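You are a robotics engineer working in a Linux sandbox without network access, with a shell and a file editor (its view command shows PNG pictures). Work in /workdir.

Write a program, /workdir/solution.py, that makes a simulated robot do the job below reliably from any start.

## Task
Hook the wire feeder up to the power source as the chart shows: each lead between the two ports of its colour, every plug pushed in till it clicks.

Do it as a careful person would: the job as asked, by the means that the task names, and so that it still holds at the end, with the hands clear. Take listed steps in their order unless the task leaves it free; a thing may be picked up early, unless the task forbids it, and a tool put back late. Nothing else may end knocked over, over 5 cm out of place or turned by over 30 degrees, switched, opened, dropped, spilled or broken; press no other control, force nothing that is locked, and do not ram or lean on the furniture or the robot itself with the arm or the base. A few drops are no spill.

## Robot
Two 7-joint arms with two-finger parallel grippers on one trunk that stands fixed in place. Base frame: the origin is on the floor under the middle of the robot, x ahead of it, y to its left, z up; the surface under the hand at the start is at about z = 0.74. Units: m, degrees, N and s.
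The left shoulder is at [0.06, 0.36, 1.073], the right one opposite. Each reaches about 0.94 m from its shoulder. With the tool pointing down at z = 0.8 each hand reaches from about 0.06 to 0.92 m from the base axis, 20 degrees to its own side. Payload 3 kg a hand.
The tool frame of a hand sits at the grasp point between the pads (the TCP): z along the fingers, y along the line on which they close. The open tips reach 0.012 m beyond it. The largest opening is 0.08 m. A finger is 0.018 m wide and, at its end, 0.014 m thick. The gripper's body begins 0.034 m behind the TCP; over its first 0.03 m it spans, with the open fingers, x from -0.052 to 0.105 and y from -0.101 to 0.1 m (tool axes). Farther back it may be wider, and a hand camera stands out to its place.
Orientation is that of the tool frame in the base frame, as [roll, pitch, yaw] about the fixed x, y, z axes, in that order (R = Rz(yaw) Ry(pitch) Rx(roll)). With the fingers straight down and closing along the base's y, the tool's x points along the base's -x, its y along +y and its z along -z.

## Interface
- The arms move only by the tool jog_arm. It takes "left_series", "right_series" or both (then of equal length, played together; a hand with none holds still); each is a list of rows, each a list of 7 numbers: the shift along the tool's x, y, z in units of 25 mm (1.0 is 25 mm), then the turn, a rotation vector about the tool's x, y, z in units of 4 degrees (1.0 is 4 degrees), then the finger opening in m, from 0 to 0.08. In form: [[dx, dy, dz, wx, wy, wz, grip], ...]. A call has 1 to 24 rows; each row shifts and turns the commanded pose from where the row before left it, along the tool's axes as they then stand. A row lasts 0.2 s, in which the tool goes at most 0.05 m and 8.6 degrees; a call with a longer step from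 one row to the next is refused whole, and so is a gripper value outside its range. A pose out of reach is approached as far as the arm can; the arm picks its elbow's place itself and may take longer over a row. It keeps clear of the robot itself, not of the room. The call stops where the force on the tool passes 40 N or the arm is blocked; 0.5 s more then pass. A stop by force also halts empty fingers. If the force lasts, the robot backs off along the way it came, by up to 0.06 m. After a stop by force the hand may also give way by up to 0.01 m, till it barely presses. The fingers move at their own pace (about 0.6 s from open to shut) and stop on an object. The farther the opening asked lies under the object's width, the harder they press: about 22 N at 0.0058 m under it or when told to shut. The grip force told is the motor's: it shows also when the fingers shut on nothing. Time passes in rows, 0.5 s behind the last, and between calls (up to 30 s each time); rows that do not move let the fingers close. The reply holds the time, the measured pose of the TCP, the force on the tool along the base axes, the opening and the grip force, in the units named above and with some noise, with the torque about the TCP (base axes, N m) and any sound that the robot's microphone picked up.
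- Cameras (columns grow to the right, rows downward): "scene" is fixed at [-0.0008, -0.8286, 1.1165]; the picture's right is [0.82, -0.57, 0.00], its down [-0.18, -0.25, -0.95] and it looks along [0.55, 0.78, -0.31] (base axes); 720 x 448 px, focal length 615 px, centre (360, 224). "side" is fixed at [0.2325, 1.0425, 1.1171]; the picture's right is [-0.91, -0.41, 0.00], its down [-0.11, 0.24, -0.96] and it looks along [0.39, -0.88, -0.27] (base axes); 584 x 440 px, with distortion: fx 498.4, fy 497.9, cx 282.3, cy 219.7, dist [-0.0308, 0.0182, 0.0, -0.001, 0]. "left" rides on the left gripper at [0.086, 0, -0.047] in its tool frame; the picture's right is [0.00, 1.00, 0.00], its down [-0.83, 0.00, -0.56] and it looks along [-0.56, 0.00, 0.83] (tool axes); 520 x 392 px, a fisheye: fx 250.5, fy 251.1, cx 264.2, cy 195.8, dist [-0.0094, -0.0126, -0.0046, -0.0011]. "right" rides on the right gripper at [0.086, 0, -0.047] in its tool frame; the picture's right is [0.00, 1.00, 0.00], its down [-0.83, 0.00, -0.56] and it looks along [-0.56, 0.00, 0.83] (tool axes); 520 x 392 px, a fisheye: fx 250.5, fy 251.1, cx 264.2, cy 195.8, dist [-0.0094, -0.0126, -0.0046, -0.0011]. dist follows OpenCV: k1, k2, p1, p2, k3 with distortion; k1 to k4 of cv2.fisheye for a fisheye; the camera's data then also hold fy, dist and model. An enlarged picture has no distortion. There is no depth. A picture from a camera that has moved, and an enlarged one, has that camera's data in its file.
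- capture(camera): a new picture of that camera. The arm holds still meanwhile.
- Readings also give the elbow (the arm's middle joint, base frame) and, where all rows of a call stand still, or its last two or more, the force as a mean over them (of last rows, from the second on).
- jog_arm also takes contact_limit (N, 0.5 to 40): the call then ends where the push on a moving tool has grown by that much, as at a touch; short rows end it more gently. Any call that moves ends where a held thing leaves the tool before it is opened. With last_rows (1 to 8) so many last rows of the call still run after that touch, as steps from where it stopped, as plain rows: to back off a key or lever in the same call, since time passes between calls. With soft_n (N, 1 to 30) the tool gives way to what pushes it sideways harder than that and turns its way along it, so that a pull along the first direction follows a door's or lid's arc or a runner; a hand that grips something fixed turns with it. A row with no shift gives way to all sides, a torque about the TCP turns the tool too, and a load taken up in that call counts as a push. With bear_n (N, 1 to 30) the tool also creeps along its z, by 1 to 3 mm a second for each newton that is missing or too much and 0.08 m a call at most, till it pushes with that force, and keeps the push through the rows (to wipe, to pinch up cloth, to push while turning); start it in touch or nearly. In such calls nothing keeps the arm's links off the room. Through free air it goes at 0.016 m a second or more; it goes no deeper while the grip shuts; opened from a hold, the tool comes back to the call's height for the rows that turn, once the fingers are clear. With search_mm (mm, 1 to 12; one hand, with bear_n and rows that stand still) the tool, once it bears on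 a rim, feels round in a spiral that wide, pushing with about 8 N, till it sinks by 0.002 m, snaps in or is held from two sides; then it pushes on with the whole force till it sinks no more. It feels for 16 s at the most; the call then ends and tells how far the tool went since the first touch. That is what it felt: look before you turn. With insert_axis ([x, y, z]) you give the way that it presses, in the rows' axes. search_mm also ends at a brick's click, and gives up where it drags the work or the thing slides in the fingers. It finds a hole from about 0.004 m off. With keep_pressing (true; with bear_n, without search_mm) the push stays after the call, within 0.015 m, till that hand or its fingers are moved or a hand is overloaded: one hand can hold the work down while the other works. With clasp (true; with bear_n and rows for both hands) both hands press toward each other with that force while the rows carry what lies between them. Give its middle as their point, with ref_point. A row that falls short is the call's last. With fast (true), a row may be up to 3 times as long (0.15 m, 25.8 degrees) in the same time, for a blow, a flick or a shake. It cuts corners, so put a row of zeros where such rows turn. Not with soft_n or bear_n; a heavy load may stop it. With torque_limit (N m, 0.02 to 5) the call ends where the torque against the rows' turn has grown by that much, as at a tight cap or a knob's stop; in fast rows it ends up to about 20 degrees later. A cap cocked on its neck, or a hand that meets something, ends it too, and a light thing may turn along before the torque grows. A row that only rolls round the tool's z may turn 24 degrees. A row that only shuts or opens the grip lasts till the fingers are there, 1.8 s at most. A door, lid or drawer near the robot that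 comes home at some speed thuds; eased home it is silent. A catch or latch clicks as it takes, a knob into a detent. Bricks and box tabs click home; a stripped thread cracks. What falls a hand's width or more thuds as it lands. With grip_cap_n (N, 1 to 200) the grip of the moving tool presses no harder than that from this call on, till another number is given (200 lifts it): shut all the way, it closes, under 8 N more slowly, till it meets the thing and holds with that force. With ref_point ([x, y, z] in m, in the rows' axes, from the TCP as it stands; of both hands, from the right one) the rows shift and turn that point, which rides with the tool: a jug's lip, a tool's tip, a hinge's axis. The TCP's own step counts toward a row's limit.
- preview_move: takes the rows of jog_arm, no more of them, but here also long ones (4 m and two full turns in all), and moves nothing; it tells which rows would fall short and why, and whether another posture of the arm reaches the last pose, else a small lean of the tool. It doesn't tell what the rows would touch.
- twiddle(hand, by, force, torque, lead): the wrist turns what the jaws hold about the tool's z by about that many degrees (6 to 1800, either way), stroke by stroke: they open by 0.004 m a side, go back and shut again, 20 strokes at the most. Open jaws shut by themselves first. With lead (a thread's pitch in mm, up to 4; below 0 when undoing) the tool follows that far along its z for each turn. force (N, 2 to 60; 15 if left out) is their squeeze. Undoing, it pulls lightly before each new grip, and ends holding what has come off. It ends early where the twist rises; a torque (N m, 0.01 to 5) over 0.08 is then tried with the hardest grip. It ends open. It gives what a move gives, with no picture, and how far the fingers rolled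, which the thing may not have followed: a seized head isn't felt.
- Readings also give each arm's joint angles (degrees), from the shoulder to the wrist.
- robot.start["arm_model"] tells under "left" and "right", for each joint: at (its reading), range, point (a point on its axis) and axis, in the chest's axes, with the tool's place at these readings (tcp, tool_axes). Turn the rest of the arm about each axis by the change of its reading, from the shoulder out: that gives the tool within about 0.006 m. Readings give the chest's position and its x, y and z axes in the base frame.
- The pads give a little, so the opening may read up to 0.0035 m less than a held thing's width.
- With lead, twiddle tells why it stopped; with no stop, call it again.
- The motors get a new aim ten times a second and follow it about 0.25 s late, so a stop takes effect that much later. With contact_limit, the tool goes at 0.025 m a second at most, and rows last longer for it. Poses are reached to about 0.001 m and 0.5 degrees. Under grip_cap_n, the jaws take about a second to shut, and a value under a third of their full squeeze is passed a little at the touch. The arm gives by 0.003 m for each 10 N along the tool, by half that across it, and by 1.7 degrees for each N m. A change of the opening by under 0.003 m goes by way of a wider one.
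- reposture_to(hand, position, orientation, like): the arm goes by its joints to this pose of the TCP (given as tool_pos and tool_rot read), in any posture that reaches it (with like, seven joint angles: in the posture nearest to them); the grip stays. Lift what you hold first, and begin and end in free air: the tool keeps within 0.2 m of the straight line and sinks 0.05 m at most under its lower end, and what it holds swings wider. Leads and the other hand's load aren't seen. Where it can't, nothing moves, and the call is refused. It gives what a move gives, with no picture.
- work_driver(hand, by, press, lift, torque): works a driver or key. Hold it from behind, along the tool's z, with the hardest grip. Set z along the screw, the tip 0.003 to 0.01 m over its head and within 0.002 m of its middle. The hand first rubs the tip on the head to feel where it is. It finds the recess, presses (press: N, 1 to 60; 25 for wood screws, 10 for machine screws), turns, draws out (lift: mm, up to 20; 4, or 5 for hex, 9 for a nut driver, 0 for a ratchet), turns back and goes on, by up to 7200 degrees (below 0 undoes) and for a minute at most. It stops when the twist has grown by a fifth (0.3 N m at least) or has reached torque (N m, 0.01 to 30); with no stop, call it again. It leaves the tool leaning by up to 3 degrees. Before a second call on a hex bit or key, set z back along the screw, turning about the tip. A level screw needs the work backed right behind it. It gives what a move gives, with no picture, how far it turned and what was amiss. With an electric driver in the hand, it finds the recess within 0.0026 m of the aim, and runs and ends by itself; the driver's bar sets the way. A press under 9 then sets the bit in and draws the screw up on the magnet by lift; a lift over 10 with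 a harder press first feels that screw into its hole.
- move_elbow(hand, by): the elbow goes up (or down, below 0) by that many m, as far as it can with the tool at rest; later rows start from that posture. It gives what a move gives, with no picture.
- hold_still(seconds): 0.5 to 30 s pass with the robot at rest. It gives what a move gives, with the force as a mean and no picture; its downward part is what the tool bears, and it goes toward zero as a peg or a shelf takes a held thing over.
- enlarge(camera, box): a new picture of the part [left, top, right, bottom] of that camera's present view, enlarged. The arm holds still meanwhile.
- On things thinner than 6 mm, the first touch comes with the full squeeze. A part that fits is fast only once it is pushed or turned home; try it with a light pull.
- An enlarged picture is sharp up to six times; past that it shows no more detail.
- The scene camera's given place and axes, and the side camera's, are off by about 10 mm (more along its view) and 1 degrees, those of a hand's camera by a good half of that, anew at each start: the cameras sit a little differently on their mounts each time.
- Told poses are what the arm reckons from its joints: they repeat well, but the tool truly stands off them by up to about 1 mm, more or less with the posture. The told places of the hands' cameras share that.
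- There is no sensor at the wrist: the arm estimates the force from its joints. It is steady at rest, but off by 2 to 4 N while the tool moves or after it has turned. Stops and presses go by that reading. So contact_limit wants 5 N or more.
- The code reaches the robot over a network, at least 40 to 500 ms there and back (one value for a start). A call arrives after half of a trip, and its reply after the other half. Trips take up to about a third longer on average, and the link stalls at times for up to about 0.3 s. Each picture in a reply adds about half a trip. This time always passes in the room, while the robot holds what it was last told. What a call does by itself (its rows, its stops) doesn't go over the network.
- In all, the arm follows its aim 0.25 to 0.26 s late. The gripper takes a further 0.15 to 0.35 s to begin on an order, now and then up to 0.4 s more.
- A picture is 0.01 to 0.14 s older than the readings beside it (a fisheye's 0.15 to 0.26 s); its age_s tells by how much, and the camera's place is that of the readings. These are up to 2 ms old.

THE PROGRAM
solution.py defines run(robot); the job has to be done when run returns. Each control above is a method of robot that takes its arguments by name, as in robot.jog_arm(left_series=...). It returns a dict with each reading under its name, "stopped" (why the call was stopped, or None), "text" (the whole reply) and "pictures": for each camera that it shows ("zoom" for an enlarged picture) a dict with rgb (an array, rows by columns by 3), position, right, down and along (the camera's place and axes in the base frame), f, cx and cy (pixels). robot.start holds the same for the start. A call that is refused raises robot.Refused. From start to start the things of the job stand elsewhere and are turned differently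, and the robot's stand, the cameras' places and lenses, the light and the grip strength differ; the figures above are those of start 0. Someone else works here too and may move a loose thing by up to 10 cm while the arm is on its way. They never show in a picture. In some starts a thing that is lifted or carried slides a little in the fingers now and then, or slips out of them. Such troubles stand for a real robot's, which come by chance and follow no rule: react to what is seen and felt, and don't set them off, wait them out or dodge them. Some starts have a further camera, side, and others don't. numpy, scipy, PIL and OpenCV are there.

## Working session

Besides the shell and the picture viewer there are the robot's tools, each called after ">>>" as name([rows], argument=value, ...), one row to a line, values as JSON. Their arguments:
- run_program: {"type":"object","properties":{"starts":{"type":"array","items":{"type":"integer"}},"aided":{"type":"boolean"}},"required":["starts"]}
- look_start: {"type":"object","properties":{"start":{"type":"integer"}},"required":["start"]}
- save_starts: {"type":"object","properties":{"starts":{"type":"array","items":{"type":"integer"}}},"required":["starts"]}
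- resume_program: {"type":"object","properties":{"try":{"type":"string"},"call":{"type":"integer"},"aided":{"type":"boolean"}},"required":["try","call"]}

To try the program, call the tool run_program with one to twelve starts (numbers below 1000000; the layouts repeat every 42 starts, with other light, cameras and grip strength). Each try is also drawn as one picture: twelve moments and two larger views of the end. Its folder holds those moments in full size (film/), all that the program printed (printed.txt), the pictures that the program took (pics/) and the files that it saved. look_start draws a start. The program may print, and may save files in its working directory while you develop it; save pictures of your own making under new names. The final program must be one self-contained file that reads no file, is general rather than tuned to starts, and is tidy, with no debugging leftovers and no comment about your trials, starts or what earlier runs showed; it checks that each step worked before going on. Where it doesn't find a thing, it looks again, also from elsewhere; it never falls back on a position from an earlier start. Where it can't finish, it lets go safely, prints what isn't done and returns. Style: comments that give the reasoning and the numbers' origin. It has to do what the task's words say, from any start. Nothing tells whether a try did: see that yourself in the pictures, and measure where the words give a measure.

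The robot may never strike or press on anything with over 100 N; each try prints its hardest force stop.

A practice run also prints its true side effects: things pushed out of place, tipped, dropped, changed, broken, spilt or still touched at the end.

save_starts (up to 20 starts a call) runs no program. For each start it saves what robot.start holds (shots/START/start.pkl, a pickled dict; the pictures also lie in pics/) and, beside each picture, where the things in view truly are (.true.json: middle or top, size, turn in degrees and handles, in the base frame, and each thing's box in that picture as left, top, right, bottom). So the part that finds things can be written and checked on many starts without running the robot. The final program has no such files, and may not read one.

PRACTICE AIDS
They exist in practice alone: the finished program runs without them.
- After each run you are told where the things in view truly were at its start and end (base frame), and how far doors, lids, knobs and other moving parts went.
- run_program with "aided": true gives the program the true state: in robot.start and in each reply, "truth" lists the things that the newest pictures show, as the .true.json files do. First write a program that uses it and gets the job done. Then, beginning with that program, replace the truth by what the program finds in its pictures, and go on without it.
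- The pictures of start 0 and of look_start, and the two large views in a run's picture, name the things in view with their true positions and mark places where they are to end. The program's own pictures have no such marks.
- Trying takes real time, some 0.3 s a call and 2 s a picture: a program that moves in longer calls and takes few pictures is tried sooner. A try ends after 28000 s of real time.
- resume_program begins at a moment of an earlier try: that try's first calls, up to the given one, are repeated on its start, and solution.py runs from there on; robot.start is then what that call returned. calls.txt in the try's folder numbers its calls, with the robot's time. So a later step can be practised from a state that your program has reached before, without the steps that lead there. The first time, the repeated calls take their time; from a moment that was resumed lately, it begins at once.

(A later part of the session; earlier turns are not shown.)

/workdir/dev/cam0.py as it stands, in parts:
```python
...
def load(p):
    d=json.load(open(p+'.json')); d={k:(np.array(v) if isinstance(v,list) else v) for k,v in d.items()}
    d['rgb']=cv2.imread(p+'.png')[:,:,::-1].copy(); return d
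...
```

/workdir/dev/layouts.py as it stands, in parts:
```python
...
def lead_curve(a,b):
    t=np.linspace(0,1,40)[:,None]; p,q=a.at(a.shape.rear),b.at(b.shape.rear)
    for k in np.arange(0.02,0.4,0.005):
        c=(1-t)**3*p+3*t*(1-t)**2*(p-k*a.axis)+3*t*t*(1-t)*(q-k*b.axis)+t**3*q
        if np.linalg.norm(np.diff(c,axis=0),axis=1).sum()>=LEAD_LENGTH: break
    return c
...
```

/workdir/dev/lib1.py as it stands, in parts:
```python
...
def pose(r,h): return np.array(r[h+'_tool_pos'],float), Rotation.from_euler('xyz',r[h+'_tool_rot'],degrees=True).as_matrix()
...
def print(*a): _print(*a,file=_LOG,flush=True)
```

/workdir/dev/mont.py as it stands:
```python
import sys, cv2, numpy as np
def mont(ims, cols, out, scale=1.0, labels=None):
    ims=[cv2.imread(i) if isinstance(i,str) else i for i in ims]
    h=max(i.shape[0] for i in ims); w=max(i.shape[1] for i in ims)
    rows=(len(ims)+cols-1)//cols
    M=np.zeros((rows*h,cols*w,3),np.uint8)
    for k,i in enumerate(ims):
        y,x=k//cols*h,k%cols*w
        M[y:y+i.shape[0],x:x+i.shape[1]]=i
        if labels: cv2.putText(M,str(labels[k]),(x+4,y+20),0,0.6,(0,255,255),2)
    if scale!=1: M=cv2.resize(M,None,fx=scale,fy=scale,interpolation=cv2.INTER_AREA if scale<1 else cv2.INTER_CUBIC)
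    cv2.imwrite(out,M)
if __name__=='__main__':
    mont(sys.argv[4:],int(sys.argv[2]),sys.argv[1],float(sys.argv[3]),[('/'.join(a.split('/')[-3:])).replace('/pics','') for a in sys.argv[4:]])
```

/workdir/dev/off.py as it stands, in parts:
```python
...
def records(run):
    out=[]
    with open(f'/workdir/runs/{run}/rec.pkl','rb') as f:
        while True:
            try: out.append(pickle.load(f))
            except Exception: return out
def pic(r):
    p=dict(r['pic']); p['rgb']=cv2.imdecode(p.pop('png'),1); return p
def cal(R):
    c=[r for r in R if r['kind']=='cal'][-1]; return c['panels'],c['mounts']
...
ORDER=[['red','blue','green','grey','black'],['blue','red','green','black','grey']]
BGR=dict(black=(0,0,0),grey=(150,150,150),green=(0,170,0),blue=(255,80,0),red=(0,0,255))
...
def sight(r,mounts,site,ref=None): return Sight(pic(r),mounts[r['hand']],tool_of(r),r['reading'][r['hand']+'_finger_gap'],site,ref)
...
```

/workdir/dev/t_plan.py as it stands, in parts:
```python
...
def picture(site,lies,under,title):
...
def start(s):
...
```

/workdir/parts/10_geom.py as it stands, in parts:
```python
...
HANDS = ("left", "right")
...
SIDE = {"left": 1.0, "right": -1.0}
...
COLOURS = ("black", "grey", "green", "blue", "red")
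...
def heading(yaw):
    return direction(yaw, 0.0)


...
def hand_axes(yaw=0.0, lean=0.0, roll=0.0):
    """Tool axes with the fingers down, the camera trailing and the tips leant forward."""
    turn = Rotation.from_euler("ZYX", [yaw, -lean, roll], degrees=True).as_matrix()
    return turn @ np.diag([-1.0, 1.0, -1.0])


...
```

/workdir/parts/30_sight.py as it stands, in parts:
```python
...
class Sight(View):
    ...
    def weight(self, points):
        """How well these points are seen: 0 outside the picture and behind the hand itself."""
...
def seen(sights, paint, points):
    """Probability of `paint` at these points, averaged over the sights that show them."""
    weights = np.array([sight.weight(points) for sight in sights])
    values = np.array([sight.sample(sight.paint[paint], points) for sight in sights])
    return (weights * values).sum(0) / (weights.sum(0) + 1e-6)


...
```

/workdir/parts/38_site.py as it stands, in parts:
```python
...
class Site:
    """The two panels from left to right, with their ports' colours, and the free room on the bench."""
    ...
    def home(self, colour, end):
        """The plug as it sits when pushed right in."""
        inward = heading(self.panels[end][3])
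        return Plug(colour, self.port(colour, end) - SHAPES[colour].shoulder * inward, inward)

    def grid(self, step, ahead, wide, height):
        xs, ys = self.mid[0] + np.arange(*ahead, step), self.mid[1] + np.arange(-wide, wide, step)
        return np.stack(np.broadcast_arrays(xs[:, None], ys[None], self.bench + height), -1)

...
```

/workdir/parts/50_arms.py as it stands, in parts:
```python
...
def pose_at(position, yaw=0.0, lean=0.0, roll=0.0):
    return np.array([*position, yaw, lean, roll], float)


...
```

```bash
cd /workdir/dev; cat off.py layouts.py | head -80; cat > v_lay.py <<'E'
from t_plan import *
ims=[]
for s in range(20):
    try: site,lies,under=start(s)
    except Exception as e: print(s,e); continue
    im=picture(site,lies,under,f'{s} x{site.mid[0]:.2f} y{site.mid[1]:.2f}'); mid=site.mid
    px=lambda p:np.rint(np.stack([150-(p[...,1]-mid[1])*260,28-(p[...,0]-mid[0])*260],-1)).astype(np.int32)
    for c in COLOURS:
        cv=lead_curve(site.home(c,0),site.home(c,1))
        for p in px(cv[::2]): cv2.circle(im,tuple(p),0,BGR[c],1)
    ims.append(cv2.resize(im,None,fx=4/3,fy=4/3,interpolation=cv2.INTER_LINEAR))
mont(ims,4,'/tmp/a.png')
E
python v_lay.py
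```

```text
import glob,pickle,sys,time,os
for _f in sorted(glob.glob('/workdir/parts/*.py')): exec(compile(open(_f).read(),_f,'exec'))
_s=open('/workdir/dev/rec.py').read(); exec(_s[_s.index('def true_plugs'):])
from mont import mont
log=note=lambda *a,**k:None
np.set_printoptions(precision=3,suppress=True,linewidth=180)
def records(run):
    out=[]
    with open(f'/workdir/runs/{run}/rec.pkl','rb') as f:
        while True:
            try: out.append(pickle.load(f))
            except Exception: return out
def pic(r):
    p=dict(r['pic']); p['rgb']=cv2.imdecode(p.pop('png'),1); return p
def cal(R):
    c=[r for r in R if r['kind']=='cal'][-1]; return c['panels'],c['mounts']
def ortho(v,mid,res=0.002,x=(0.06,-0.40),y=(0.55,-0.55),z=0.75):
    xs=np.arange(x[0],x[1],-res)+mid[0]; ys=np.arange(y[0],y[1],-res)+mid[1]
    return v.sample(v.rgb,np.stack(np.broadcast_arrays(xs[:,None],ys[None],z),-1))[:,:,::-1].copy()
ORDER=[['red','blue','green','grey','black'],['blue','red','green','black','grey']]
BGR=dict(black=(0,0,0),grey=(150,150,150),green=(0,170,0),blue=(255,80,0),red=(0,0,255))
def tool_of(r):
    h=r['hand']; ax=Rotation.from_euler('xyz',r['reading'][h+'_tool_rot'],degrees=True).as_matrix()
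    y,p,ro=Rotation.from_matrix(ax@hand_axes()).as_euler('ZYX',degrees=True); return pose_at(r['reading'][h+'_tool_pos'],y,-p,ro)
def sight(r,mounts,site,ref=None): return Sight(pic(r),mounts[r['hand']],tool_of(r),r['reading'][r['hand']+'_finger_gap'],site,ref)
def all_true(rs):
    P=[]
    for r in rs: P+=[p for p in true_plugs(r['truth']) if all(np.linalg.norm(p.centre-q.centre)>0.005 for q in P)]
    return P
def draw(v,p,im=None,col=(0,255,255)):
    if im is None: im=(255*(v.rgb[:,:,::-1]/255)**0.7).astype(np.uint8).copy()
    pts,_=outline(p,v.position)
    for u in v.project(p.centre+pts@frame_toward(p.centre,p.axis,v.position)): cv2.circle(im,tuple(np.rint(u*8).astype(int)),7,col,-1,cv2.LINE_AA,3)
    return im
def crop(im,u,h,w=None): return cv2.getRectSubPix(im,(2*(w or h),2*h),tuple(map(float,np.rint(u)+0.5)))
from off import *
import json
def lead_curve(a,b):
    t=np.linspace(0,1,40)[:,None]; p,q=a.at(a.shape.rear),b.at(b.shape.rear)
    for k in np.arange(0.02,0.4,0.005):
        c=(1-t)**3*p+3*t*(1-t)**2*(p-k*a.axis)+3*t*t*(1-t)*(q-k*b.axis)+t**3*q
        if np.linalg.norm(np.diff(c,axis=0),axis=1).sum()>=LEAD_LENGTH: break
    return c
BGR=dict(black=(0,0,0),grey=(150,150,150),green=(0,170,0),blue=(255,80,0),red=(0,0,255))
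def layout(s):
    T=[]
    for f in glob.glob(f'/workdir/shots/{s}/pics/*.true.json'):
        for t in json.load(open(f))['things']:
            if not any(t['name']==u['name'] and t['centre']==u['centre'] for u in T): T.append(t)
    return T
if __name__=='__main__':
  ims=[]
  order=[['red','blue','green','grey','black'],['blue','red','green','black','grey']]
  for s in range(20):
    T=layout(s); P=true_plugs(T); src=[t for t in T if t['name'] in ('power source','wire feeder')]
    if not src: src=[dict(name='power source',yaw=-90,centre=np.mean([p.centre for p in P if p.colour=='red'],0)+[0.195+0.09,0.14,0])]; print('guess',s)
    src=src[0]
    fy=src['yaw']+90; face=np.array(src['centre'])-0.195*heading(fy); mid=face-[0,0.14 if src['name']=='power source' else -0.14,0]
    im=np.full((200,400,3),255,np.uint8); px=lambda p:np.rint(np.stack([200-(p[...,1]-mid[1])*330,40-(p[...,0]-mid[0])*330],-1)).astype(np.int32)
    cv2.line(im,(0,159),(400,159),(200,200,200),1); cv2.rectangle(im,(0,0),(399,199),(0,0,0),1)
    H={}
    for m in (0,1):
        for k,c in enumerate(port_centres(np.array([mid[0],mid[1]+0.14-0.28*m,0,0]))): cv2.circle(im,tuple(px(c)),5,BGR[order[m][k]],-1); H[order[m][k],m]=Plug(order[m][k],c-[0.017,0,0],[1,0,0])
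    for c in ('red','black'): 
        for p in px(lead_curve(H[c,0],H[c,1])): cv2.circle(im,tuple(p),1,BGR[c],-1)
    for c in ('grey','green','blue','red','black'):
        Q=[p for p in P if p.colour==c]
        for p in Q: cv2.line(im,tuple(px(p.at(-0.025))),tuple(px(p.at(0.028))),BGR[c],5)
        if len(Q)==2: cv2.polylines(im,[px(lead_curve(*Q))],False,BGR[c],2)
    cv2.putText(im,f'{s} {mid[:2].round(2)}',(4,16),0,0.5,(0,0,0),1); ims.append(im)
    print(s,sorted({t['name'] for t in T if 'plug' not in t['name'] and 'corners' not in t}))
  mont(ims,4,'/tmp/a.png')
```

View /tmp/a.png

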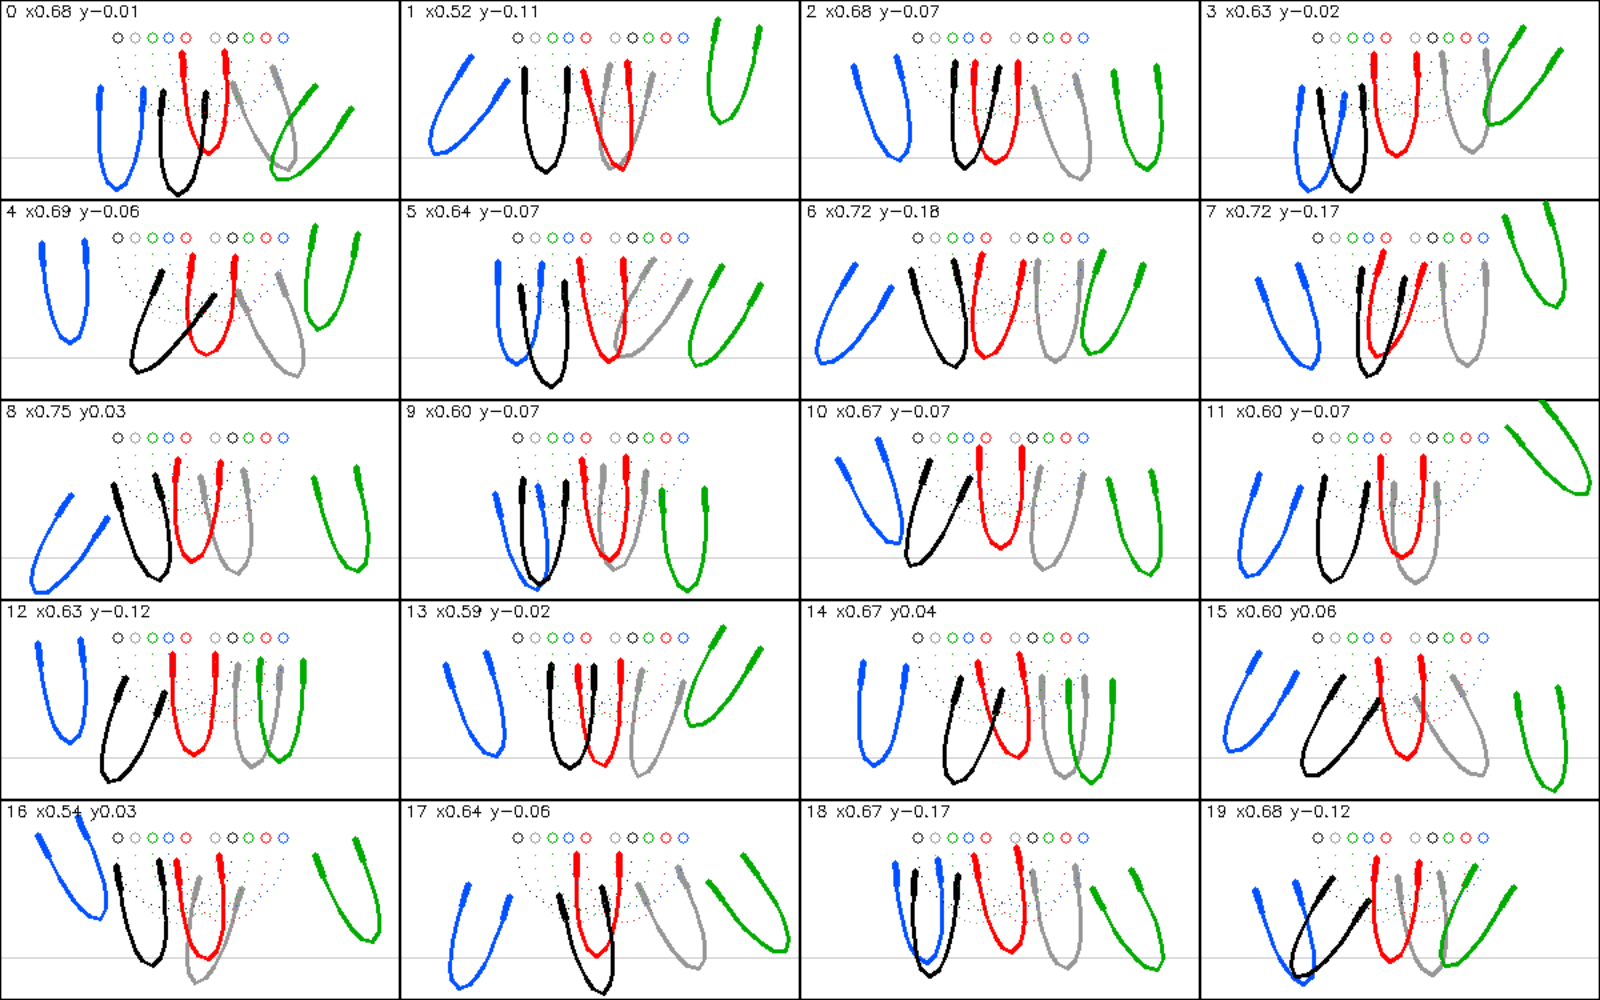

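View /workdir/runs/010_start5/film.png

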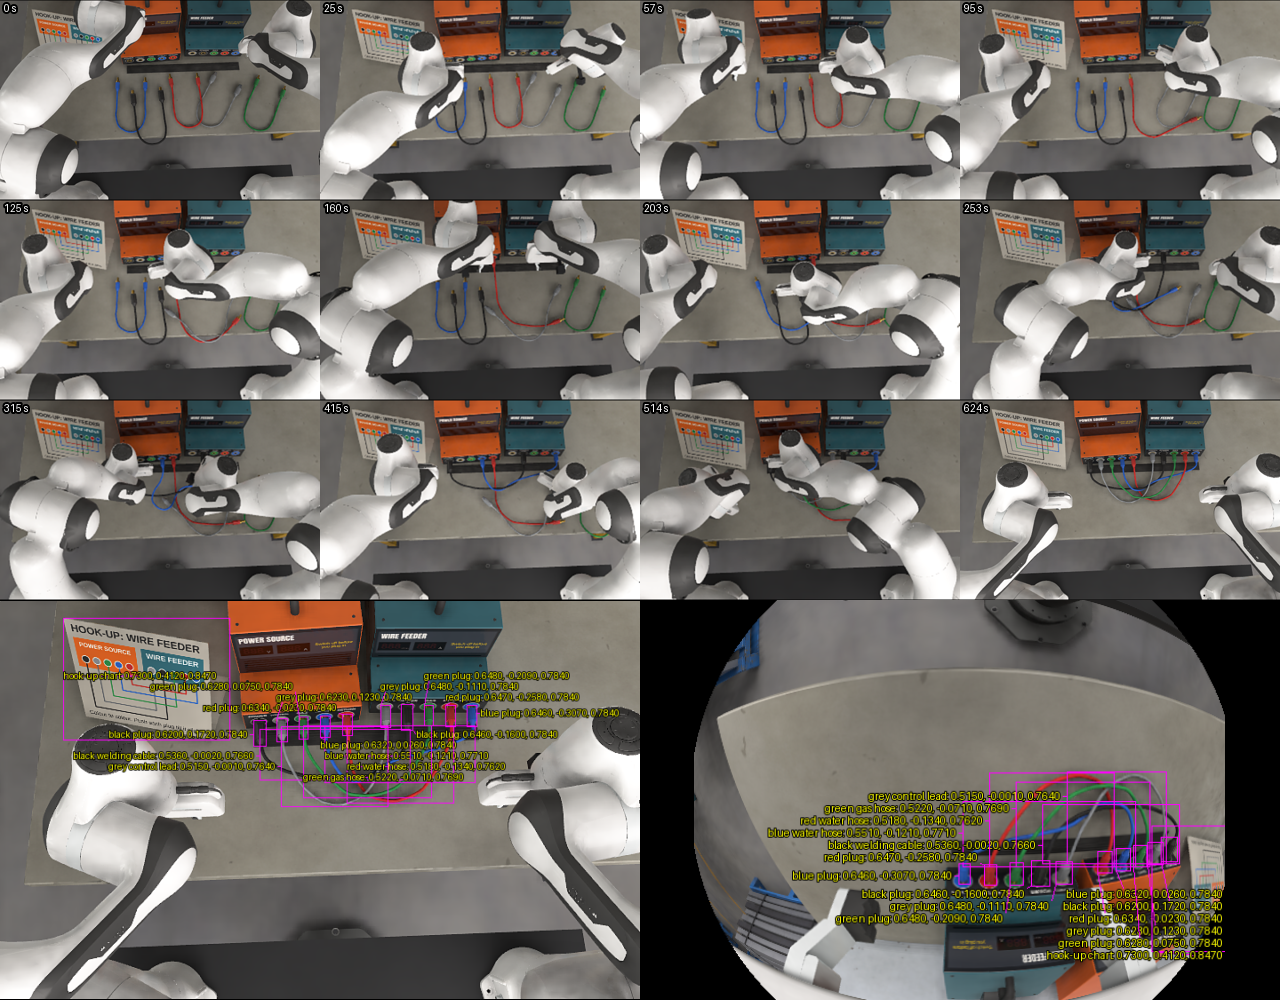

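```bash
cd /workdir/dev; cat > t_ik.py <<'E'
from off import *
S=pickle.load(open('/workdir/shots/0/start.pkl','rb')); M=S['arm_model']
def fk(hand,q):
    m=M[hand]; J=m['joints']; R=np.eye(3); t=np.zeros(3)
    for j,a in zip(J,q):
        r=Rotation.from_rotvec(np.radians(a-j['at'])*np.array(j['axis'])).as_matrix(); p=np.array(j['point'])
        t=t+R@(p-r@p); R=R@r
    return R@np.array(m['tcp'])+t+S['chest position'], R@np.array(m['tool_axes']).T
def ik(hand,pose,q0=None):
    lo,hi=np.array([j['range'] for j in M[hand]['joints']]).T; A=hand_axes(*pose[3:])
    az=np.degrees(np.arctan2(pose[1]-0.36*SIDE[hand],pose[0]-0.06))
    q0=np.clip([az,15,0,140,0,20,az-pose[3]],lo+1,hi-1)
    def f(q):
        p,R=fk(hand,q); return np.r_[(p-pose[:3])*1000,Rotation.from_matrix(R@A.T).as_rotvec(degrees=True)*3,0.02*q[2]]
    r=least_squares(f,q0,bounds=(lo,hi)); return r.x,np.linalg.norm(r.fun[:6])
if __name__=='__main__':
    print(M['right'].keys()); print([j['range'] for j in M['right']['joints']]); print(fk('right',S['right_joint angles']))
    for z in (0.756,0.835,0.88):
      for az in (0,45):
        for r in (0.24,0.27,0.30,0.33,0.36):
            out=[]
            for tilt in (-5,0,15):
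                q,e=ik('right',pose_at([0.06,-0.36,z]+r*heading(az),az,-tilt)); out.append(f'{q.round().astype(int)} {e:.0f}')
            if az==0: print(z,az,r,*out)
E
python t_ik.py; cat > t_w.py <<'E'
from off import *
for s in (1,3,5,8,9,12,15,18):
    R=records(f'010_start{s}'); panels,mounts=cal(R); site=Site(panels,ORDER)
    V=[sight(r,mounts,site) for r in R if r['kind']=='pic' and 'look_down' in r['stack']][:4] if 0 else [sight(r,mounts,site) for r in [r for r in R if r['kind']=='pic' and 'look_down' in r['stack']][:4]]
    G=site.grid(0.01,(-0.3,-0.1),1.0,0); f=(seen(V,'bench',G)>0.7).mean(0); w=(sum(v.weight(G) for v in V)>0).mean(0); ys=G[0,:,1]-site.mid[1]
    print(s,site.mid[:2],'bench',ys[f>0.6][[0,-1]],'seen',ys[w>0.6][[0,-1]],'edge',[r for r in R if r['kind']=='site'][0]['edge']-site.mid[0])
E
python t_w.py; grep -h ' ? ' ../runs/010_start{12,9,1}/log.txt | cut -c1-330 | head -5
```

```text
dict_keys(['at', 'range', 'point', 'axis', 'slides', 'tcp', 'tool_axes'])
1 [ 0.54  -0.113] bench [-0.75  0.74] seen [-0.82  0.8 ] edge -0.33499999999999985
3 [ 0.63  -0.021] bench [-0.74  0.75] seen [-0.86  0.83] edge -0.32499999999999984
5 [ 0.655 -0.066] bench [-0.75  0.74] seen [-0.84  0.84] edge -0.34999999999999987
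8 [0.734 0.032] bench [-0.75  0.74] seen [-0.82  0.85] edge -0.32999999999999985
9 [ 0.6   -0.068] bench [-0.74  0.74] seen [-0.86  0.85] edge -0.34499999999999986
12 [ 0.632 -0.122] bench [-0.74  0.75] seen [-0.83  0.82] edge -0.32499999999999984
15 [0.58  0.031] bench [-0.74  0.74] seen [-0.83  0.84] edge -0.32499999999999984
18 [ 0.675 -0.171] bench [-0.74  0.75] seen [-0.84  0.82] edge -0.31999999999999984
 ? 157 right hand would fall short: row 1, 2, 3, 4 (row 1: joint 4 at its end (1 is at the shoulder); short by 0.06 m and 3.0 degrees; another posture of the arm reaches the last pose)
 ? 352 right hand would fall short: row 1, 2, 3, 4 (row 1: joint 2, 4 at its end (1 is at the shoulder); short by 0.145 m and 10.0 degrees; no clear posture reaches the last pose from here)
 ? 612 right hand would fall short: row 1, 2, 3, 4, 5 (row 1: the arm would meet the robot's body; short by 0.073 m and 7.0 degrees; another posture of the arm reaches the last pose)
 ? 753 right hand would fall short: row 3 (row 3: joint 4 at its end (1 is at the shoulder); short by 0.023 m and 7.0 degrees; another posture of the arm reaches the last pose)Traceback (most recent call last):
  File "/workdir/dev/t_ik.py", line 17, in <module>
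    print(M['right'].keys()); print([j['range'] for j in M['right']['joints']]); print(fk('right',S['right_joint angles']))
                                                         ~~~~~~~~~~^^^^^^^^^^
KeyError: 'joints'
```

```bash
cd /workdir/dev; python - <<'E'
s=open('t_ik.py').read()
s=s.replace("M=S['arm_model']","M=S['arm_model']\nfor _m in [M[h] for h in HANDS]: _m['joints']=[dict(at=a,range=r,point=p,axis=x) for a,r,p,x in zip(_m['at'],_m['range'],_m['point'],_m['axis'])]")
open('t_ik.py','w').write(s)
E
python t_ik.py; cat ../runs/010_start*/log.txt | grep '^   \.' | python -c "
import sys,re,numpy as np
J=np.array([[float(x) for x in re.findall(r'-?\d+',l.split(' J ')[1])] for l in sys.stdin if l.split()[3]=='r']); print(J.min(0),J.max(0))"
```

```text
dict_keys(['at', 'range', 'point', 'axis', 'slides', 'tcp', 'tool_axes', 'joints'])
[[-164.0, 164.0], [-99.0, 99.0], [-164.0, 164.0], [6.0, 174.0], [-164.0, 164.0], [-33.0, 179.0], [-209.0, 119.0]]
(array([ 0.496, -0.254,  1.041]), array([[-1.   , -0.   ,  0.001],
       [-0.   ,  1.   ,  0.001],
       [-0.001,  0.001, -1.   ]]))
0.756 0 0.24 [   7   20   -1  155  164   -1 -158] 0 [ 20  18   0 162 113   0 -93] 0 [  0  11   0 171   0  12   0] 0
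0.756 0 0.27 [  13   21    0  153  139   -2 -126] 0 [ 19  18   0 162  93   0 -74] 0 [  0  13   0 166   0  16   0] 0
0.756 0 0.3 [  16   21    0  153  116   -2 -100] 0 [ 16  18   0 162  71   0 -55] 0 [  0  15   0 161   0  19   0] 0
0.756 0 0.33 [  0  19   0 167   0 -11   0] 0 [ 10  18   0 162  43   0 -32] 0 [  0  17   0 156   0  22   0] 0
0.756 0 0.36 [  0  20   0 162   0  -7   0] 0 [  0  19   0 160   0   1   0] 0 [  0  19   0 151   0  25   0] 0
0.835 0 0.24 [ 58 -61 -93 174 -90  61  52] 20 [ 57 -72 -94 174 -90  73  50] 10 [ 33 -15 -40 174 -19  34  13] 0
0.835 0 0.27 [ 57 -30 -83 174 -80  28  52] 0 [ 54 -23 -74 174 -61  25  40] 0 [  0  -7   0 169   0  33   0] 0
0.835 0 0.3 [ 39  -8 -52 174 -42   8  28] 0 [  0  -7   0 174   0  13   0] 0 [  0  -3   0 164   0  34   0] 0
0.835 0 0.33 [  0  -3   0 171   0   7   0] 0 [  0  -3   0 168   0  15   0] 0 [  0   1   0 159   0  36   0] 0
0.835 0 0.36 [  0   1   0 166   0   8   0] 0 [  0   1   0 163   0  16   0] 0 [  0   4   0 153   0  37   0] 0
0.88 0 0.24 [ 56 -99 -88 174 -88 100  50] 22 [ 56 -99 -88 174 -86 101  51] 11 [ 17 -25 -22 174 -13  46   9] 0
0.88 0 0.27 [ 56 -88 -87 174 -90  86  50] 4 [ 49 -47 -69 174 -64  49  41] 0 [  0 -18   0 169   0  44   0] 0
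0.88 0 0.3 [ 36 -27 -51 174 -48  27  32] 0 [  0 -19   0 174   0  25   0] 0 [  0 -13   0 164   0  44   0] 0
0.88 0 0.33 [  0 -15   0 172   0  18   0] 0 [  0 -14   0 169   0  25   0] 0 [  0  -8   0 158   0  44   0] 0
0.88 0 0.36 [  0 -10   0 167   0  18   0] 0 [  0  -9   0 163   0  26   0] 0 [  0  -3   0 153   0  45   0] 0
[-138.  -92. -151.   73.  -97.  -33. -142.] [158.  67. 150. 174. 165. 106. 120.]
```

```bash
cd /workdir/dev; cat show_held.py; python - <<'E'
from off import *
R=records('010_start9'); ims=[];lab=[]
for r in R:
    if r['kind']=='pic' and 'measure_held' in r['stack'] and (221<r['n']<250 or 453<r['n']<480 or 551<r['n']<575 or 642<r['n']<670):
        ims.append(cv2.resize(pic(r)['rgb'][:,:,::-1],(380,380))); lab.append(str(r['n']))
mont(ims,4,'/tmp/a.png',labels=lab)
E
awk '/^PLAN 453/,/^PLAN 526/' ../runs/010_start9/log.txt | grep '^   \. 4\(7[4-9]\|8[0-4]\)' | cut -c1-130
```

```text
from off import *
def helds(run):
    R=records(run); panels,mounts=cal(R); site=Site(panels,ORDER); ref={}; last=[]
    for r in R:
        if r['kind']=='pic':
            if 'look_down' in r['stack'] and r['hand'] not in ref: ref[r['hand']]=sight(r,mounts,site).bench_logs
            last=last[-1:]+[r]
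        if r['kind']=='held': yield r,last,(lambda last=last:[sight(x,mounts,site,ref[x['hand']]) for x in last])
if __name__=='__main__':
    ims=[];lab=[]
    for a in sys.argv[1:]:
        run,*rg=a.split(':')
        for r,last,V in helds(run):
            if rg and not int(rg[0])<=last[0]['n']<=int(rg[1]): continue
            V=V(); inward=heading(r['panel'][3]); p=Plug(*r['found'])
            for v,way in zip(V,(inward,np.cross(UP,inward))):
                v.position=v.position-register(v,r['panel'],np.array([way,UP]),0.004)[1]; ims.append(cv2.resize(draw(v,p),(392,392),interpolation=cv2.INTER_AREA)); lab.append(f"{run[9:]}:{last[0]['n']}")
    mont(ims,4,'/tmp/a.png',labels=lab)
   . 474 742.1 r [0.5708, -0.0279, 0.7892] [-179.9, 4.8, -178.4] F [-5.1, -2.7, 2.3] gap 0.0177 32.3 J [33, 35, 0, 116, -6, 25, 37
   . 475 743.0 r [0.5721, -0.0278, 0.7891] [-179.9, 4.7, -178.4] F [-7.0, -2.8, 2.3] gap 0.0177 32.2 J [33, 35, 0, 116, -6, 25, 37
   . 476 743.8 r [0.5753, -0.0278, 0.7892] [180.0, 4.7, -178.2] F [-6.3, 0.9, 1.1] gap 0.0177 32.2 J [33, 35, 0, 115, -6, 26, 36]
   . 477 744.7 r [0.5765, -0.0278, 0.7892] [180.0, 4.7, -178.1] F [-6.6, 0.7, 2.6] gap 0.0177 32.1 J [32, 36, 0, 115, -6, 26, 36]
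   . 478 745.5 r [0.5776, -0.0276, 0.7892] [-179.9, 4.6, -178.3] F [-12.0, -2.5, 4.8] gap 0.0177 31.9 J [33, 36, 0, 114, -6, 26, 3
   . 479 746.4 r [0.5779, -0.0277, 0.7894] [-179.8, 4.4, -178.1] F [-17.1, -2.1, 4.1] gap 0.0177 32.0 J [32, 36, 0, 114, -6, 26, 3
   . 480 747.2 r [0.578, -0.0277, 0.7896] [-179.7, 4.1, -178.0] F [-21.9, -2.4, 3.5] gap 0.0177 31.8 J [32, 36, 0, 114, -6, 27, 36
   . 481 748.1 r [0.5781, -0.0277, 0.7896] [-179.7, 4.0, -178.0] F [-25.1, -3.2, 4.4] gap 0.0177 31.9 J [32, 36, 0, 114, -6, 27, 3
   . 482 748.9 r [0.5781, -0.0277, 0.7897] [-179.7, 3.9, -178.0] F [-24.2, -2.8, 2.4] gap 0.0177 31.7 J [32, 36, 1, 114, -6, 27, 3
   . 483 749.7 r [0.5781, -0.0277, 0.7897] [-179.6, 3.9, -178.0] F [-26.8, -3.2, 2.9] gap 0.0177 31.8 J [32, 36, 1, 114, -6, 27, 3
   . 484 750.6 r [0.5783, -0.0278, 0.7897] [-179.7, 3.9, -177.8] F [-26.3, -0.9, 2.3] gap 0.0177 31.9 J [32, 36, 1, 114, -6, 27, 3
```

View /tmp/a.png

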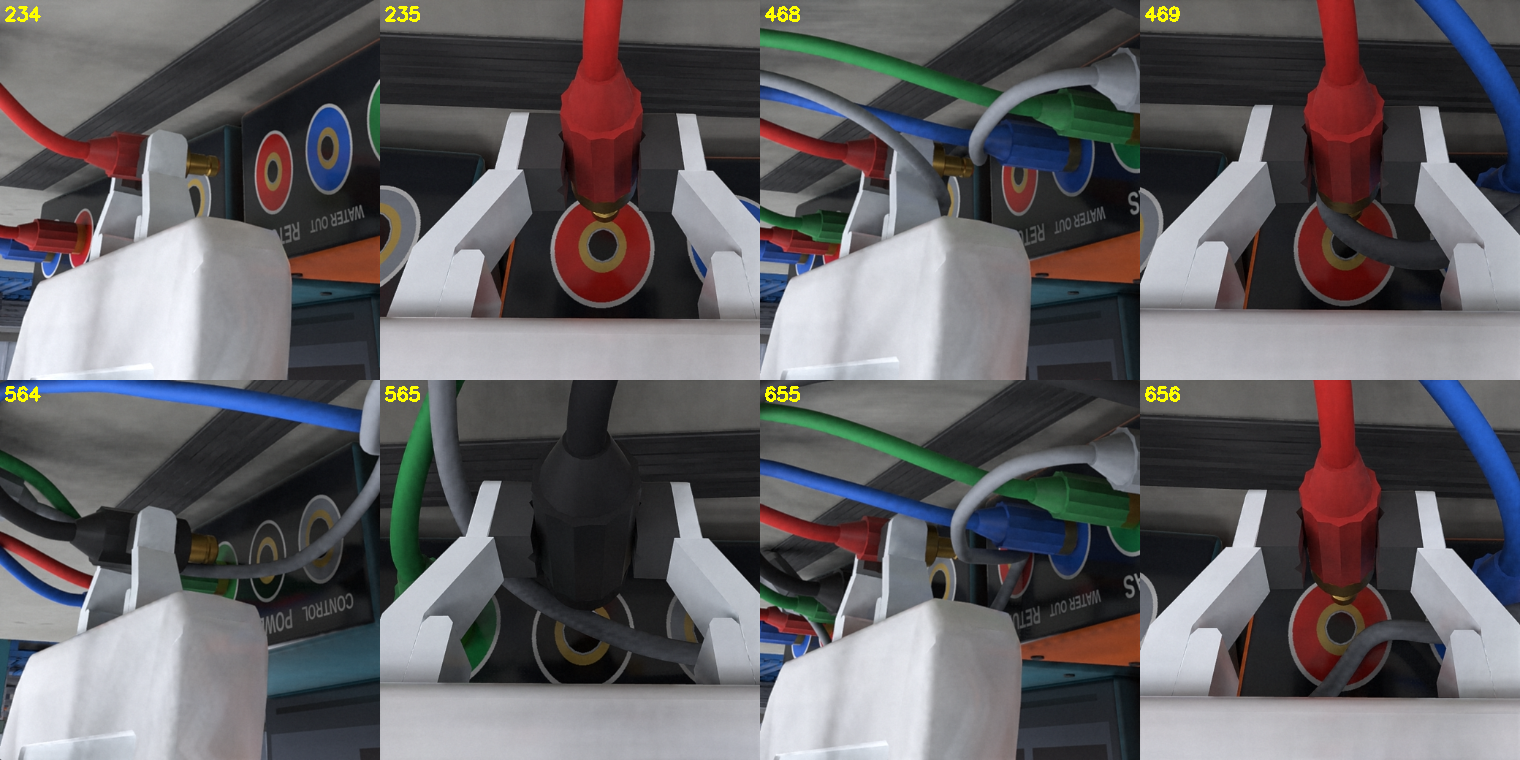

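```bash
cd /workdir; awk '/^PLAN 520/,/^PLAN 567/' runs/010_start1/log.txt | grep -v 'INSPECT [grb][rel][eu]' | sed -E 's/ J \[.*//' | cut -c1-200 | awk 'NR>4 && NR<46'; cat runs/010_start*/log.txt | grep -o "heard[^']*'" | sort | uniq -c; cat runs/010_start*/log.txt | grep '^ !' | sed -E 's/[0-9]+(\.[0-9]+)?/N/g' | cut -c1-170 | sort | uniq -c | sort -rn | head -12
```

```text
   . 524 788.6 r [0.4599, -0.1809, 0.7796] [-179.9, 6.9, 143.1] F [-1.8, 0.3, 2.3] gap 0.0207 0.0
   . 525 789.8 r [0.4602, -0.1808, 0.7797] [-179.9, 6.9, 143.1] F [0.1, 0.4, 1.7] gap 0.0072 39.3
GRIP -0.8
   . 526 791.8 r [0.4615, -0.1855, 0.8169] [-179.7, 5.8, 142.9] F [-0.7, -1.0, -7.3] gap 0.007 39.0
 ! 526 ['stopped in row 5 (right hand): the force on the tool passed its limit at 55 N (the readings are from after the stop); the commanded pose is now the measured one']
   . 527 793.0 r [0.4635, -0.1836, 0.8272] [-179.9, 6.8, 143.1] F [11.6, -5.6, -23.9] gap 0.007 38.3
   . 528 793.8 r [0.461, -0.1803, 0.8217] [179.8, 7.2, 143.0] F [7.9, -5.5, -10.4] gap 0.007 38.7
   . 529 796.2 r [0.4557, -0.1777, 0.783] [-179.8, 7.0, 143.3] F [-4.4, -1.4, 1.7] gap 0.007 38.7
 ! 529 ['heard: pop']
   . 530 798.2 r [0.4552, -0.1773, 0.7836] [-179.8, 7.0, 143.3] F [0.4, -2.1, 0.2] gap 0.022 0.0
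   . 531 799.6 r [0.4565, -0.178, 0.8689] [-179.9, 7.0, 143.3] F [2.5, -0.5, 0.1] gap 0.022 0.1
RESULT False
   . 532 802.2 l [0.4931, 0.0284, 0.894] [-179.9, -5.1, -179.2] F [-0.2, -0.1, 3.1] gap 0.08 0.1
   . 532 802.2 r [0.365, -0.3715, 0.9602] [-179.9, -0.1, 179.9] F [1.2, 2.0, -1.2] gap 0.022 0.0
INSPECT black 0 0.56 0.99 0.0
INSPECT red 0 0.75 1.00 1.0
   . 534 806.0 l [0.365, 0.2001, 0.9603] [179.7, 0.0, 179.7] F [0.5, 0.3, 1.8] gap 0.08 0.0
   . 534 806.0 r [0.5204, -0.2445, 0.8951] [179.9, -5.0, 176.9] F [-0.3, 0.5, -0.7] gap 0.0797 0.0
INSPECT black 1 0.52 0.99 5.1
   . 536 808.7 r [0.5211, -0.1931, 0.8694] [-179.8, 5.1, 177.2] F [2.1, 0.7, -1.0] gap 0.0797 0.0
   . 537 810.4 r [0.5207, -0.1931, 0.829] [179.7, 4.8, 177.2] F [1.1, 2.4, -0.4] gap 0.035 0.2
   . 538 812.6 r [0.5217, -0.1935, 0.7898] [180.0, 5.1, 177.1] F [-0.2, -1.6, 0.4] gap 0.035 0.0
   . 539 813.8 r [0.5208, -0.1979, 0.7896] [-179.8, 5.0, 176.1] F [-2.7, -13.1, 2.1] gap 0.0239 39.0
GRIP -0.5
  PUSH 0.0 [0. 0. 0.] False
   . 540 814.5 r [0.5209, -0.1981, 0.7893] [-179.7, 4.9, 176.2] F [-9.7, -12.6, 3.9] gap 0.0239 39.3
  PUSH 0.1 [-7.   0.5  1.8] False
   . 541 815.4 r [0.5225, -0.1982, 0.7895] [-179.6, 4.8, 176.2] F [-15.1, -18.5, 6.9] gap 0.0239 38.8
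  PUSH 1.7 [-12.4  -5.4   4.8] False
   . 542 816.1 r [0.5253, -0.1984, 0.7897] [-179.6, 4.9, 176.3] F [-10.3, -10.9, 4.6] gap 0.0239 38.9
  PUSH 4.5 [-7.6  2.2  2.5] False
   . 543 817.0 r [0.5265, -0.1986, 0.7897] [-179.5, 4.7, 176.3] F [-13.3, -12.0, 4.4] gap 0.0238 38.5
  PUSH 5.7 [-10.6   1.1   2.3] False
   . 544 817.8 r [0.527, -0.1988, 0.7897] [-179.4, 4.5, 176.3] F [-17.3, -15.5, 6.2] gap 0.0238 39.1
  PUSH 6.2 [-14.6  -2.4   4.1] False
   . 545 818.5 r [0.5273, -0.199, 0.7898] [-179.4, 4.2, 176.5] F [-22.6, -11.6, 4.6] gap 0.0238 39.3
  PUSH 6.5 [-19.9   1.5   2.5] False
   . 546 819.4 r [0.528, -0.1991, 0.79] [-179.3, 4.1, 176.5] F [-25.3, -10.9, 5.2] gap 0.0238 38.1
  PUSH 7.3 [-22.6   2.2   3.1] False
   . 547 820.1 r [0.5283, -0.1991, 0.79] [-179.3, 4.1, 176.4] F [-26.5, -13.1, 5.6] gap 0.0238 38.8
  PUSH 7.6 [-23.8   0.    3.5] False
      8 heard: pop'
      1 heard: pop, pop'
     76 heard: snap'
      1 heard: thud'
    131  ! N ['stopped in row N (right hand): the force on the tool passed its limit at N N (the readings are from after the stop); the commanded pose is now the measured one']
     76  ! N ['heard: snap']
     38  ! N ["stopped in row N (right hand): the force on the tool changed by as much as was asked; the commanded pose now lies on the row's line, as far along as the tool got"]
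     30  ! N ['stopped in row N (left hand): the force on the tool passed its limit at N N (the readings are from after the stop); the commanded pose is now the measured one']
     17  ! N ["stopped in row N (left hand): the force on the tool changed by as much as was asked; the commanded pose now lies on the row's line, as far along as the tool got"]
      8  ! N ['right hand out of reach, approached as far as the arm can: row N (row N: the arm would meet the other arm; short by N m and N degrees)']
      7  ! N ['heard: pop']
      6  ! N ['stopped in row N (right hand): the held thing left the tool; the commanded pose is now the measured one']
      4  ! N ['right hand out of reach, approached as far as the arm can: row N (row N: joint N, N at its end (N is at the shoulder); short by N m and N degrees)']
      3  ! N ['left hand out of reach, approached as far as the arm can: row N (row N: joint N, N at its end (N is at the shoulder); short by N m and N degrees)']
      2  ! N ['left hand out of reach, approached as far as the arm can: row N (row N: joint N at its end (N is at the shoulder); short by N m and N degrees)']
      1  ! N ['right hand out of reach, approached as far as the arm can: row N (row N: the arm would meet the other arm; short by N m and N degrees)', 'stopped in row N (left ha
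```

```bash
cd /workdir/dev; cat t_moved.py; cat > t_jump.py <<'E'
from off import *
for d in sorted(glob.glob('../runs/%s_start*/rec.pkl'%sys.argv[1])):
    run=d.split('/')[2]; R=records(run); last={}; cur=None; out=[]
    for r in R:
        if r['kind']=='plan': cur=r['move'] and r['move'][0]
        if r['kind']!='pic' or r['n']>int(sys.argv[2]): continue
        for t in r['truth'] or []:
            n=t['name']
            if n.endswith(' plug'): continue
            c=np.array(t['centre'])
            if n in last:
                j=np.linalg.norm(c-last[n][0]); lead=n.split()[0] in COLOURS
                if j>(0.035 if lead else 0.0015) and n.split()[0]!=cur and (not lead or n.split()[0]!=last[n][2] and r['n']-last[n][1]<25): out.append(f"{last[n][1]}-{r['n']}:{n.split()[0]} {j*1000:.0f}({cur})")
            last[n]=c,r['n'],cur
    print(run,out[:8])
E
python t_jump.py 010 300; python t_jump.py 009 300; python t_jump.py 008 300; head -12 ../runs/010_start9/log.txt | cut -c1-200; grep -m1 -A4 CAL ../runs/010_start9/log.txt | cut -c1-260 | head -1
```

```text
from off import *
for s in (4,6):
    last=None
    for r in records(f'008_start{s}'):
        for t in r.get('truth') or []:
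            if t['name']=='wire feeder' and (t['centre'],t['yaw'])!=last: last=(t['centre'],t['yaw']); print(s,r['n'],last)
010_start1 []
010_start12 ['208-218:red 67(grey)', '208-218:green 53(grey)', '260-267:green 41(grey)']
010_start15 []
010_start18 ['200-207:black 48(blue)', '292-299:black 48(blue)']
010_start3 ['58-68:green 160(grey)', '75-82:blue 74(black)', '139-147:green 46(grey)', '172-182:grey 69(green)', '210-217:green 84(red)']
010_start5 ['122-129:blue 78(black)']
010_start8 ['232-244:grey 75(black)']
010_start9 ['141-153:red 68(grey)', '166-173:blue 49(red)', '227-234:grey 88(red)']
009_start0 ['35-45:green 37(grey)', '125-135:black 105(red)', '142-152:black 55(grey)']
009_start15 ['35-45:grey 38(red)', '98-105:blue 218(black)']
009_start2 ['52-62:grey 69(blue)']
009_start8 ['86-96:grey 36(green)']
008_start0 ['35-37:black 147(None)', '39-46:black 53(None)', '56-58:black 57(None)', '60-67:black 53(None)', '77-79:black 170(None)', '77-79:red 102(None)', '104-106:grey 277(None)', '209-211:black 79(None)']
008_start1 ['35-37:black 175(None)', '39-47:black 51(None)', '71-73:black 85(None)', '98-100:grey 132(None)', '123-125:red 72(None)', '123-125:grey 55(None)', '181-183:red 77(None)', '185-193:red 191(None)']
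008_start2 ['35-37:black 124(None)', '39-47:black 46(None)', '57-59:black 57(None)', '84-86:black 108(None)', '111-113:grey 280(None)', '135-137:grey 39(None)', '174-176:red 114(None)', '201-203:red 38(None)']
008_start3 ['35-37:black 111(None)', '63-65:black 163(None)', '90-92:grey 236(None)', '90-92:green 123(None)', '171-173:red 43(None)', '175-182:red 35(None)', '193-195:red 64(None)', '197-204:red 55(None)']
008_start4 ['35-37:black 80(None)', '39-47:black 53(None)', '57-59:black 63(None)', '61-69:black 51(None)', '79-81:black 159(None)', '83-91:black 63(None)', '102-104:black 70(None)', '106-113:black 54(None)']
008_start5 ['35-37:black 100(None)', '61-63:black 165(None)', '87-89:grey 181(None)', '111-113:grey 42(None)', '115-125:grey 52(None)', '136-138:grey 61(None)', '140-147:grey 56(None)', '158-160:red 101(None)']
008_start6 ['35-37:black 140(None)', '62-64:black 65(None)', '66-79:black 56(None)', '89-91:black 68(None)', '93-106:black 55(None)', '116-118:grey 230(None)', '120-137:grey 78(None)', '161-163:grey 44(None)']
008_start7 ['35-37:black 112(None)', '62-64:black 121(None)', '88-90:grey 251(None)', '151-153:red 131(None)', '182-190:red 52(None)', '243-245:green 208(None)', '247-255:green 61(None)', '279-282:blue 399(None)']
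   . 1 3.0 l [0.4001, 0.1701, 1.0004] [-179.9, 9.8, 179.8] F [0.2, 0.1, -0.2] gap 0.08 0.1 J [18, -27, 13, 159, 2, 39, 29]
   . 1 3.0 r [0.4003, -0.2694, 1.0002] [-179.9, 9.9, -179.9] F [-0.1, -0.3, -1.0] gap 0.08 0.1 J [7, -35, 10, 166, 5, 40, 12]
   . 4 6.5 l [0.4803, 0.0657, 0.9249] [179.9, -11.8, -177.9] F [-0.1, 0.9, -1.0] gap 0.08 0.0 J [18, 11, 15, 126, 5, 53, 32]
   . 4 6.5 r [0.4276, -0.3347, 0.96] [-179.9, 0.2, 179.9] F [-0.8, -1.1, -1.3] gap 0.08 0.0 J [1, -21, 3, 159, 2, 42, 3]
   . 6 10.0 l [0.4815, -0.004, 0.8946] [154.8, 12.0, -147.7] F [-0.1, -1.7, 0.9] gap 0.08 0.0 J [38, 27, 8, 106, -20, 72, 92]
   . 6 10.0 r [0.428, -0.4036, 0.9596] [-179.9, -0.3, 179.9] F [-0.5, -0.5, -0.4] gap 0.08 0.1 J [-4, -21, -3, 159, -2, 42, -6]
   . 8 13.5 l [0.461, 0.0656, 0.8947] [-179.9, 30.3, -178.3] F [-0.3, 0.6, 1.0] gap 0.08 0.0 J [35, 6, -1, 144, -76, 18, 107]
   . 10 17.2 l [0.4752, 0.1354, 0.895] [-154.7, 11.8, 152.1] F [-0.5, 2.1, -0.3] gap 0.08 0.0 J [-64, 39, 78, 147, -27, 23, 5]
   . 12 20.1 l [0.5209, 0.0675, 0.8457] [-179.8, 12.1, -178.0] F [-0.3, 1.2, -0.8] gap 0.08 0.0 J [6, 22, 24, 132, -42, 22, 68]
   . 14 22.6 l [0.4272, 0.2052, 0.9603] [179.8, 0.1, -179.9] F [1.2, 0.8, 0.1] gap 0.08 0.0 J [-8, -18, 32, 154, 14, 43, 13]
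   . 14 22.6 r [0.4761, -0.1933, 0.926] [179.6, -11.8, 175.3] F [-1.2, -0.8, -0.6] gap 0.08 0.0 J [8, 1, 12, 139, 6, 51, 20]
   . 16 26.1 r [0.469, -0.2635, 0.8955] [155.3, 12.0, -155.2] F [-0.9, 1.1, -0.7] gap 0.08 0.1 J [5, -2, 2, 151, 49, 37, -61]
CAL [array([0.6012, 0.0724, 0.7852, 2.6257]), array([ 0.5986, -0.208 ,  0.7852, -4.207 ])] {'left': array([ 0.002 , -0.0052, -0.0085, -0.0112,  0.0039, -0.0043]), 'right': array([ 0.0049,  0.0043, -0.0163,  0.0041,  0.0004, -0.005 ])} 56 [['red', 'blue', 'gree
```

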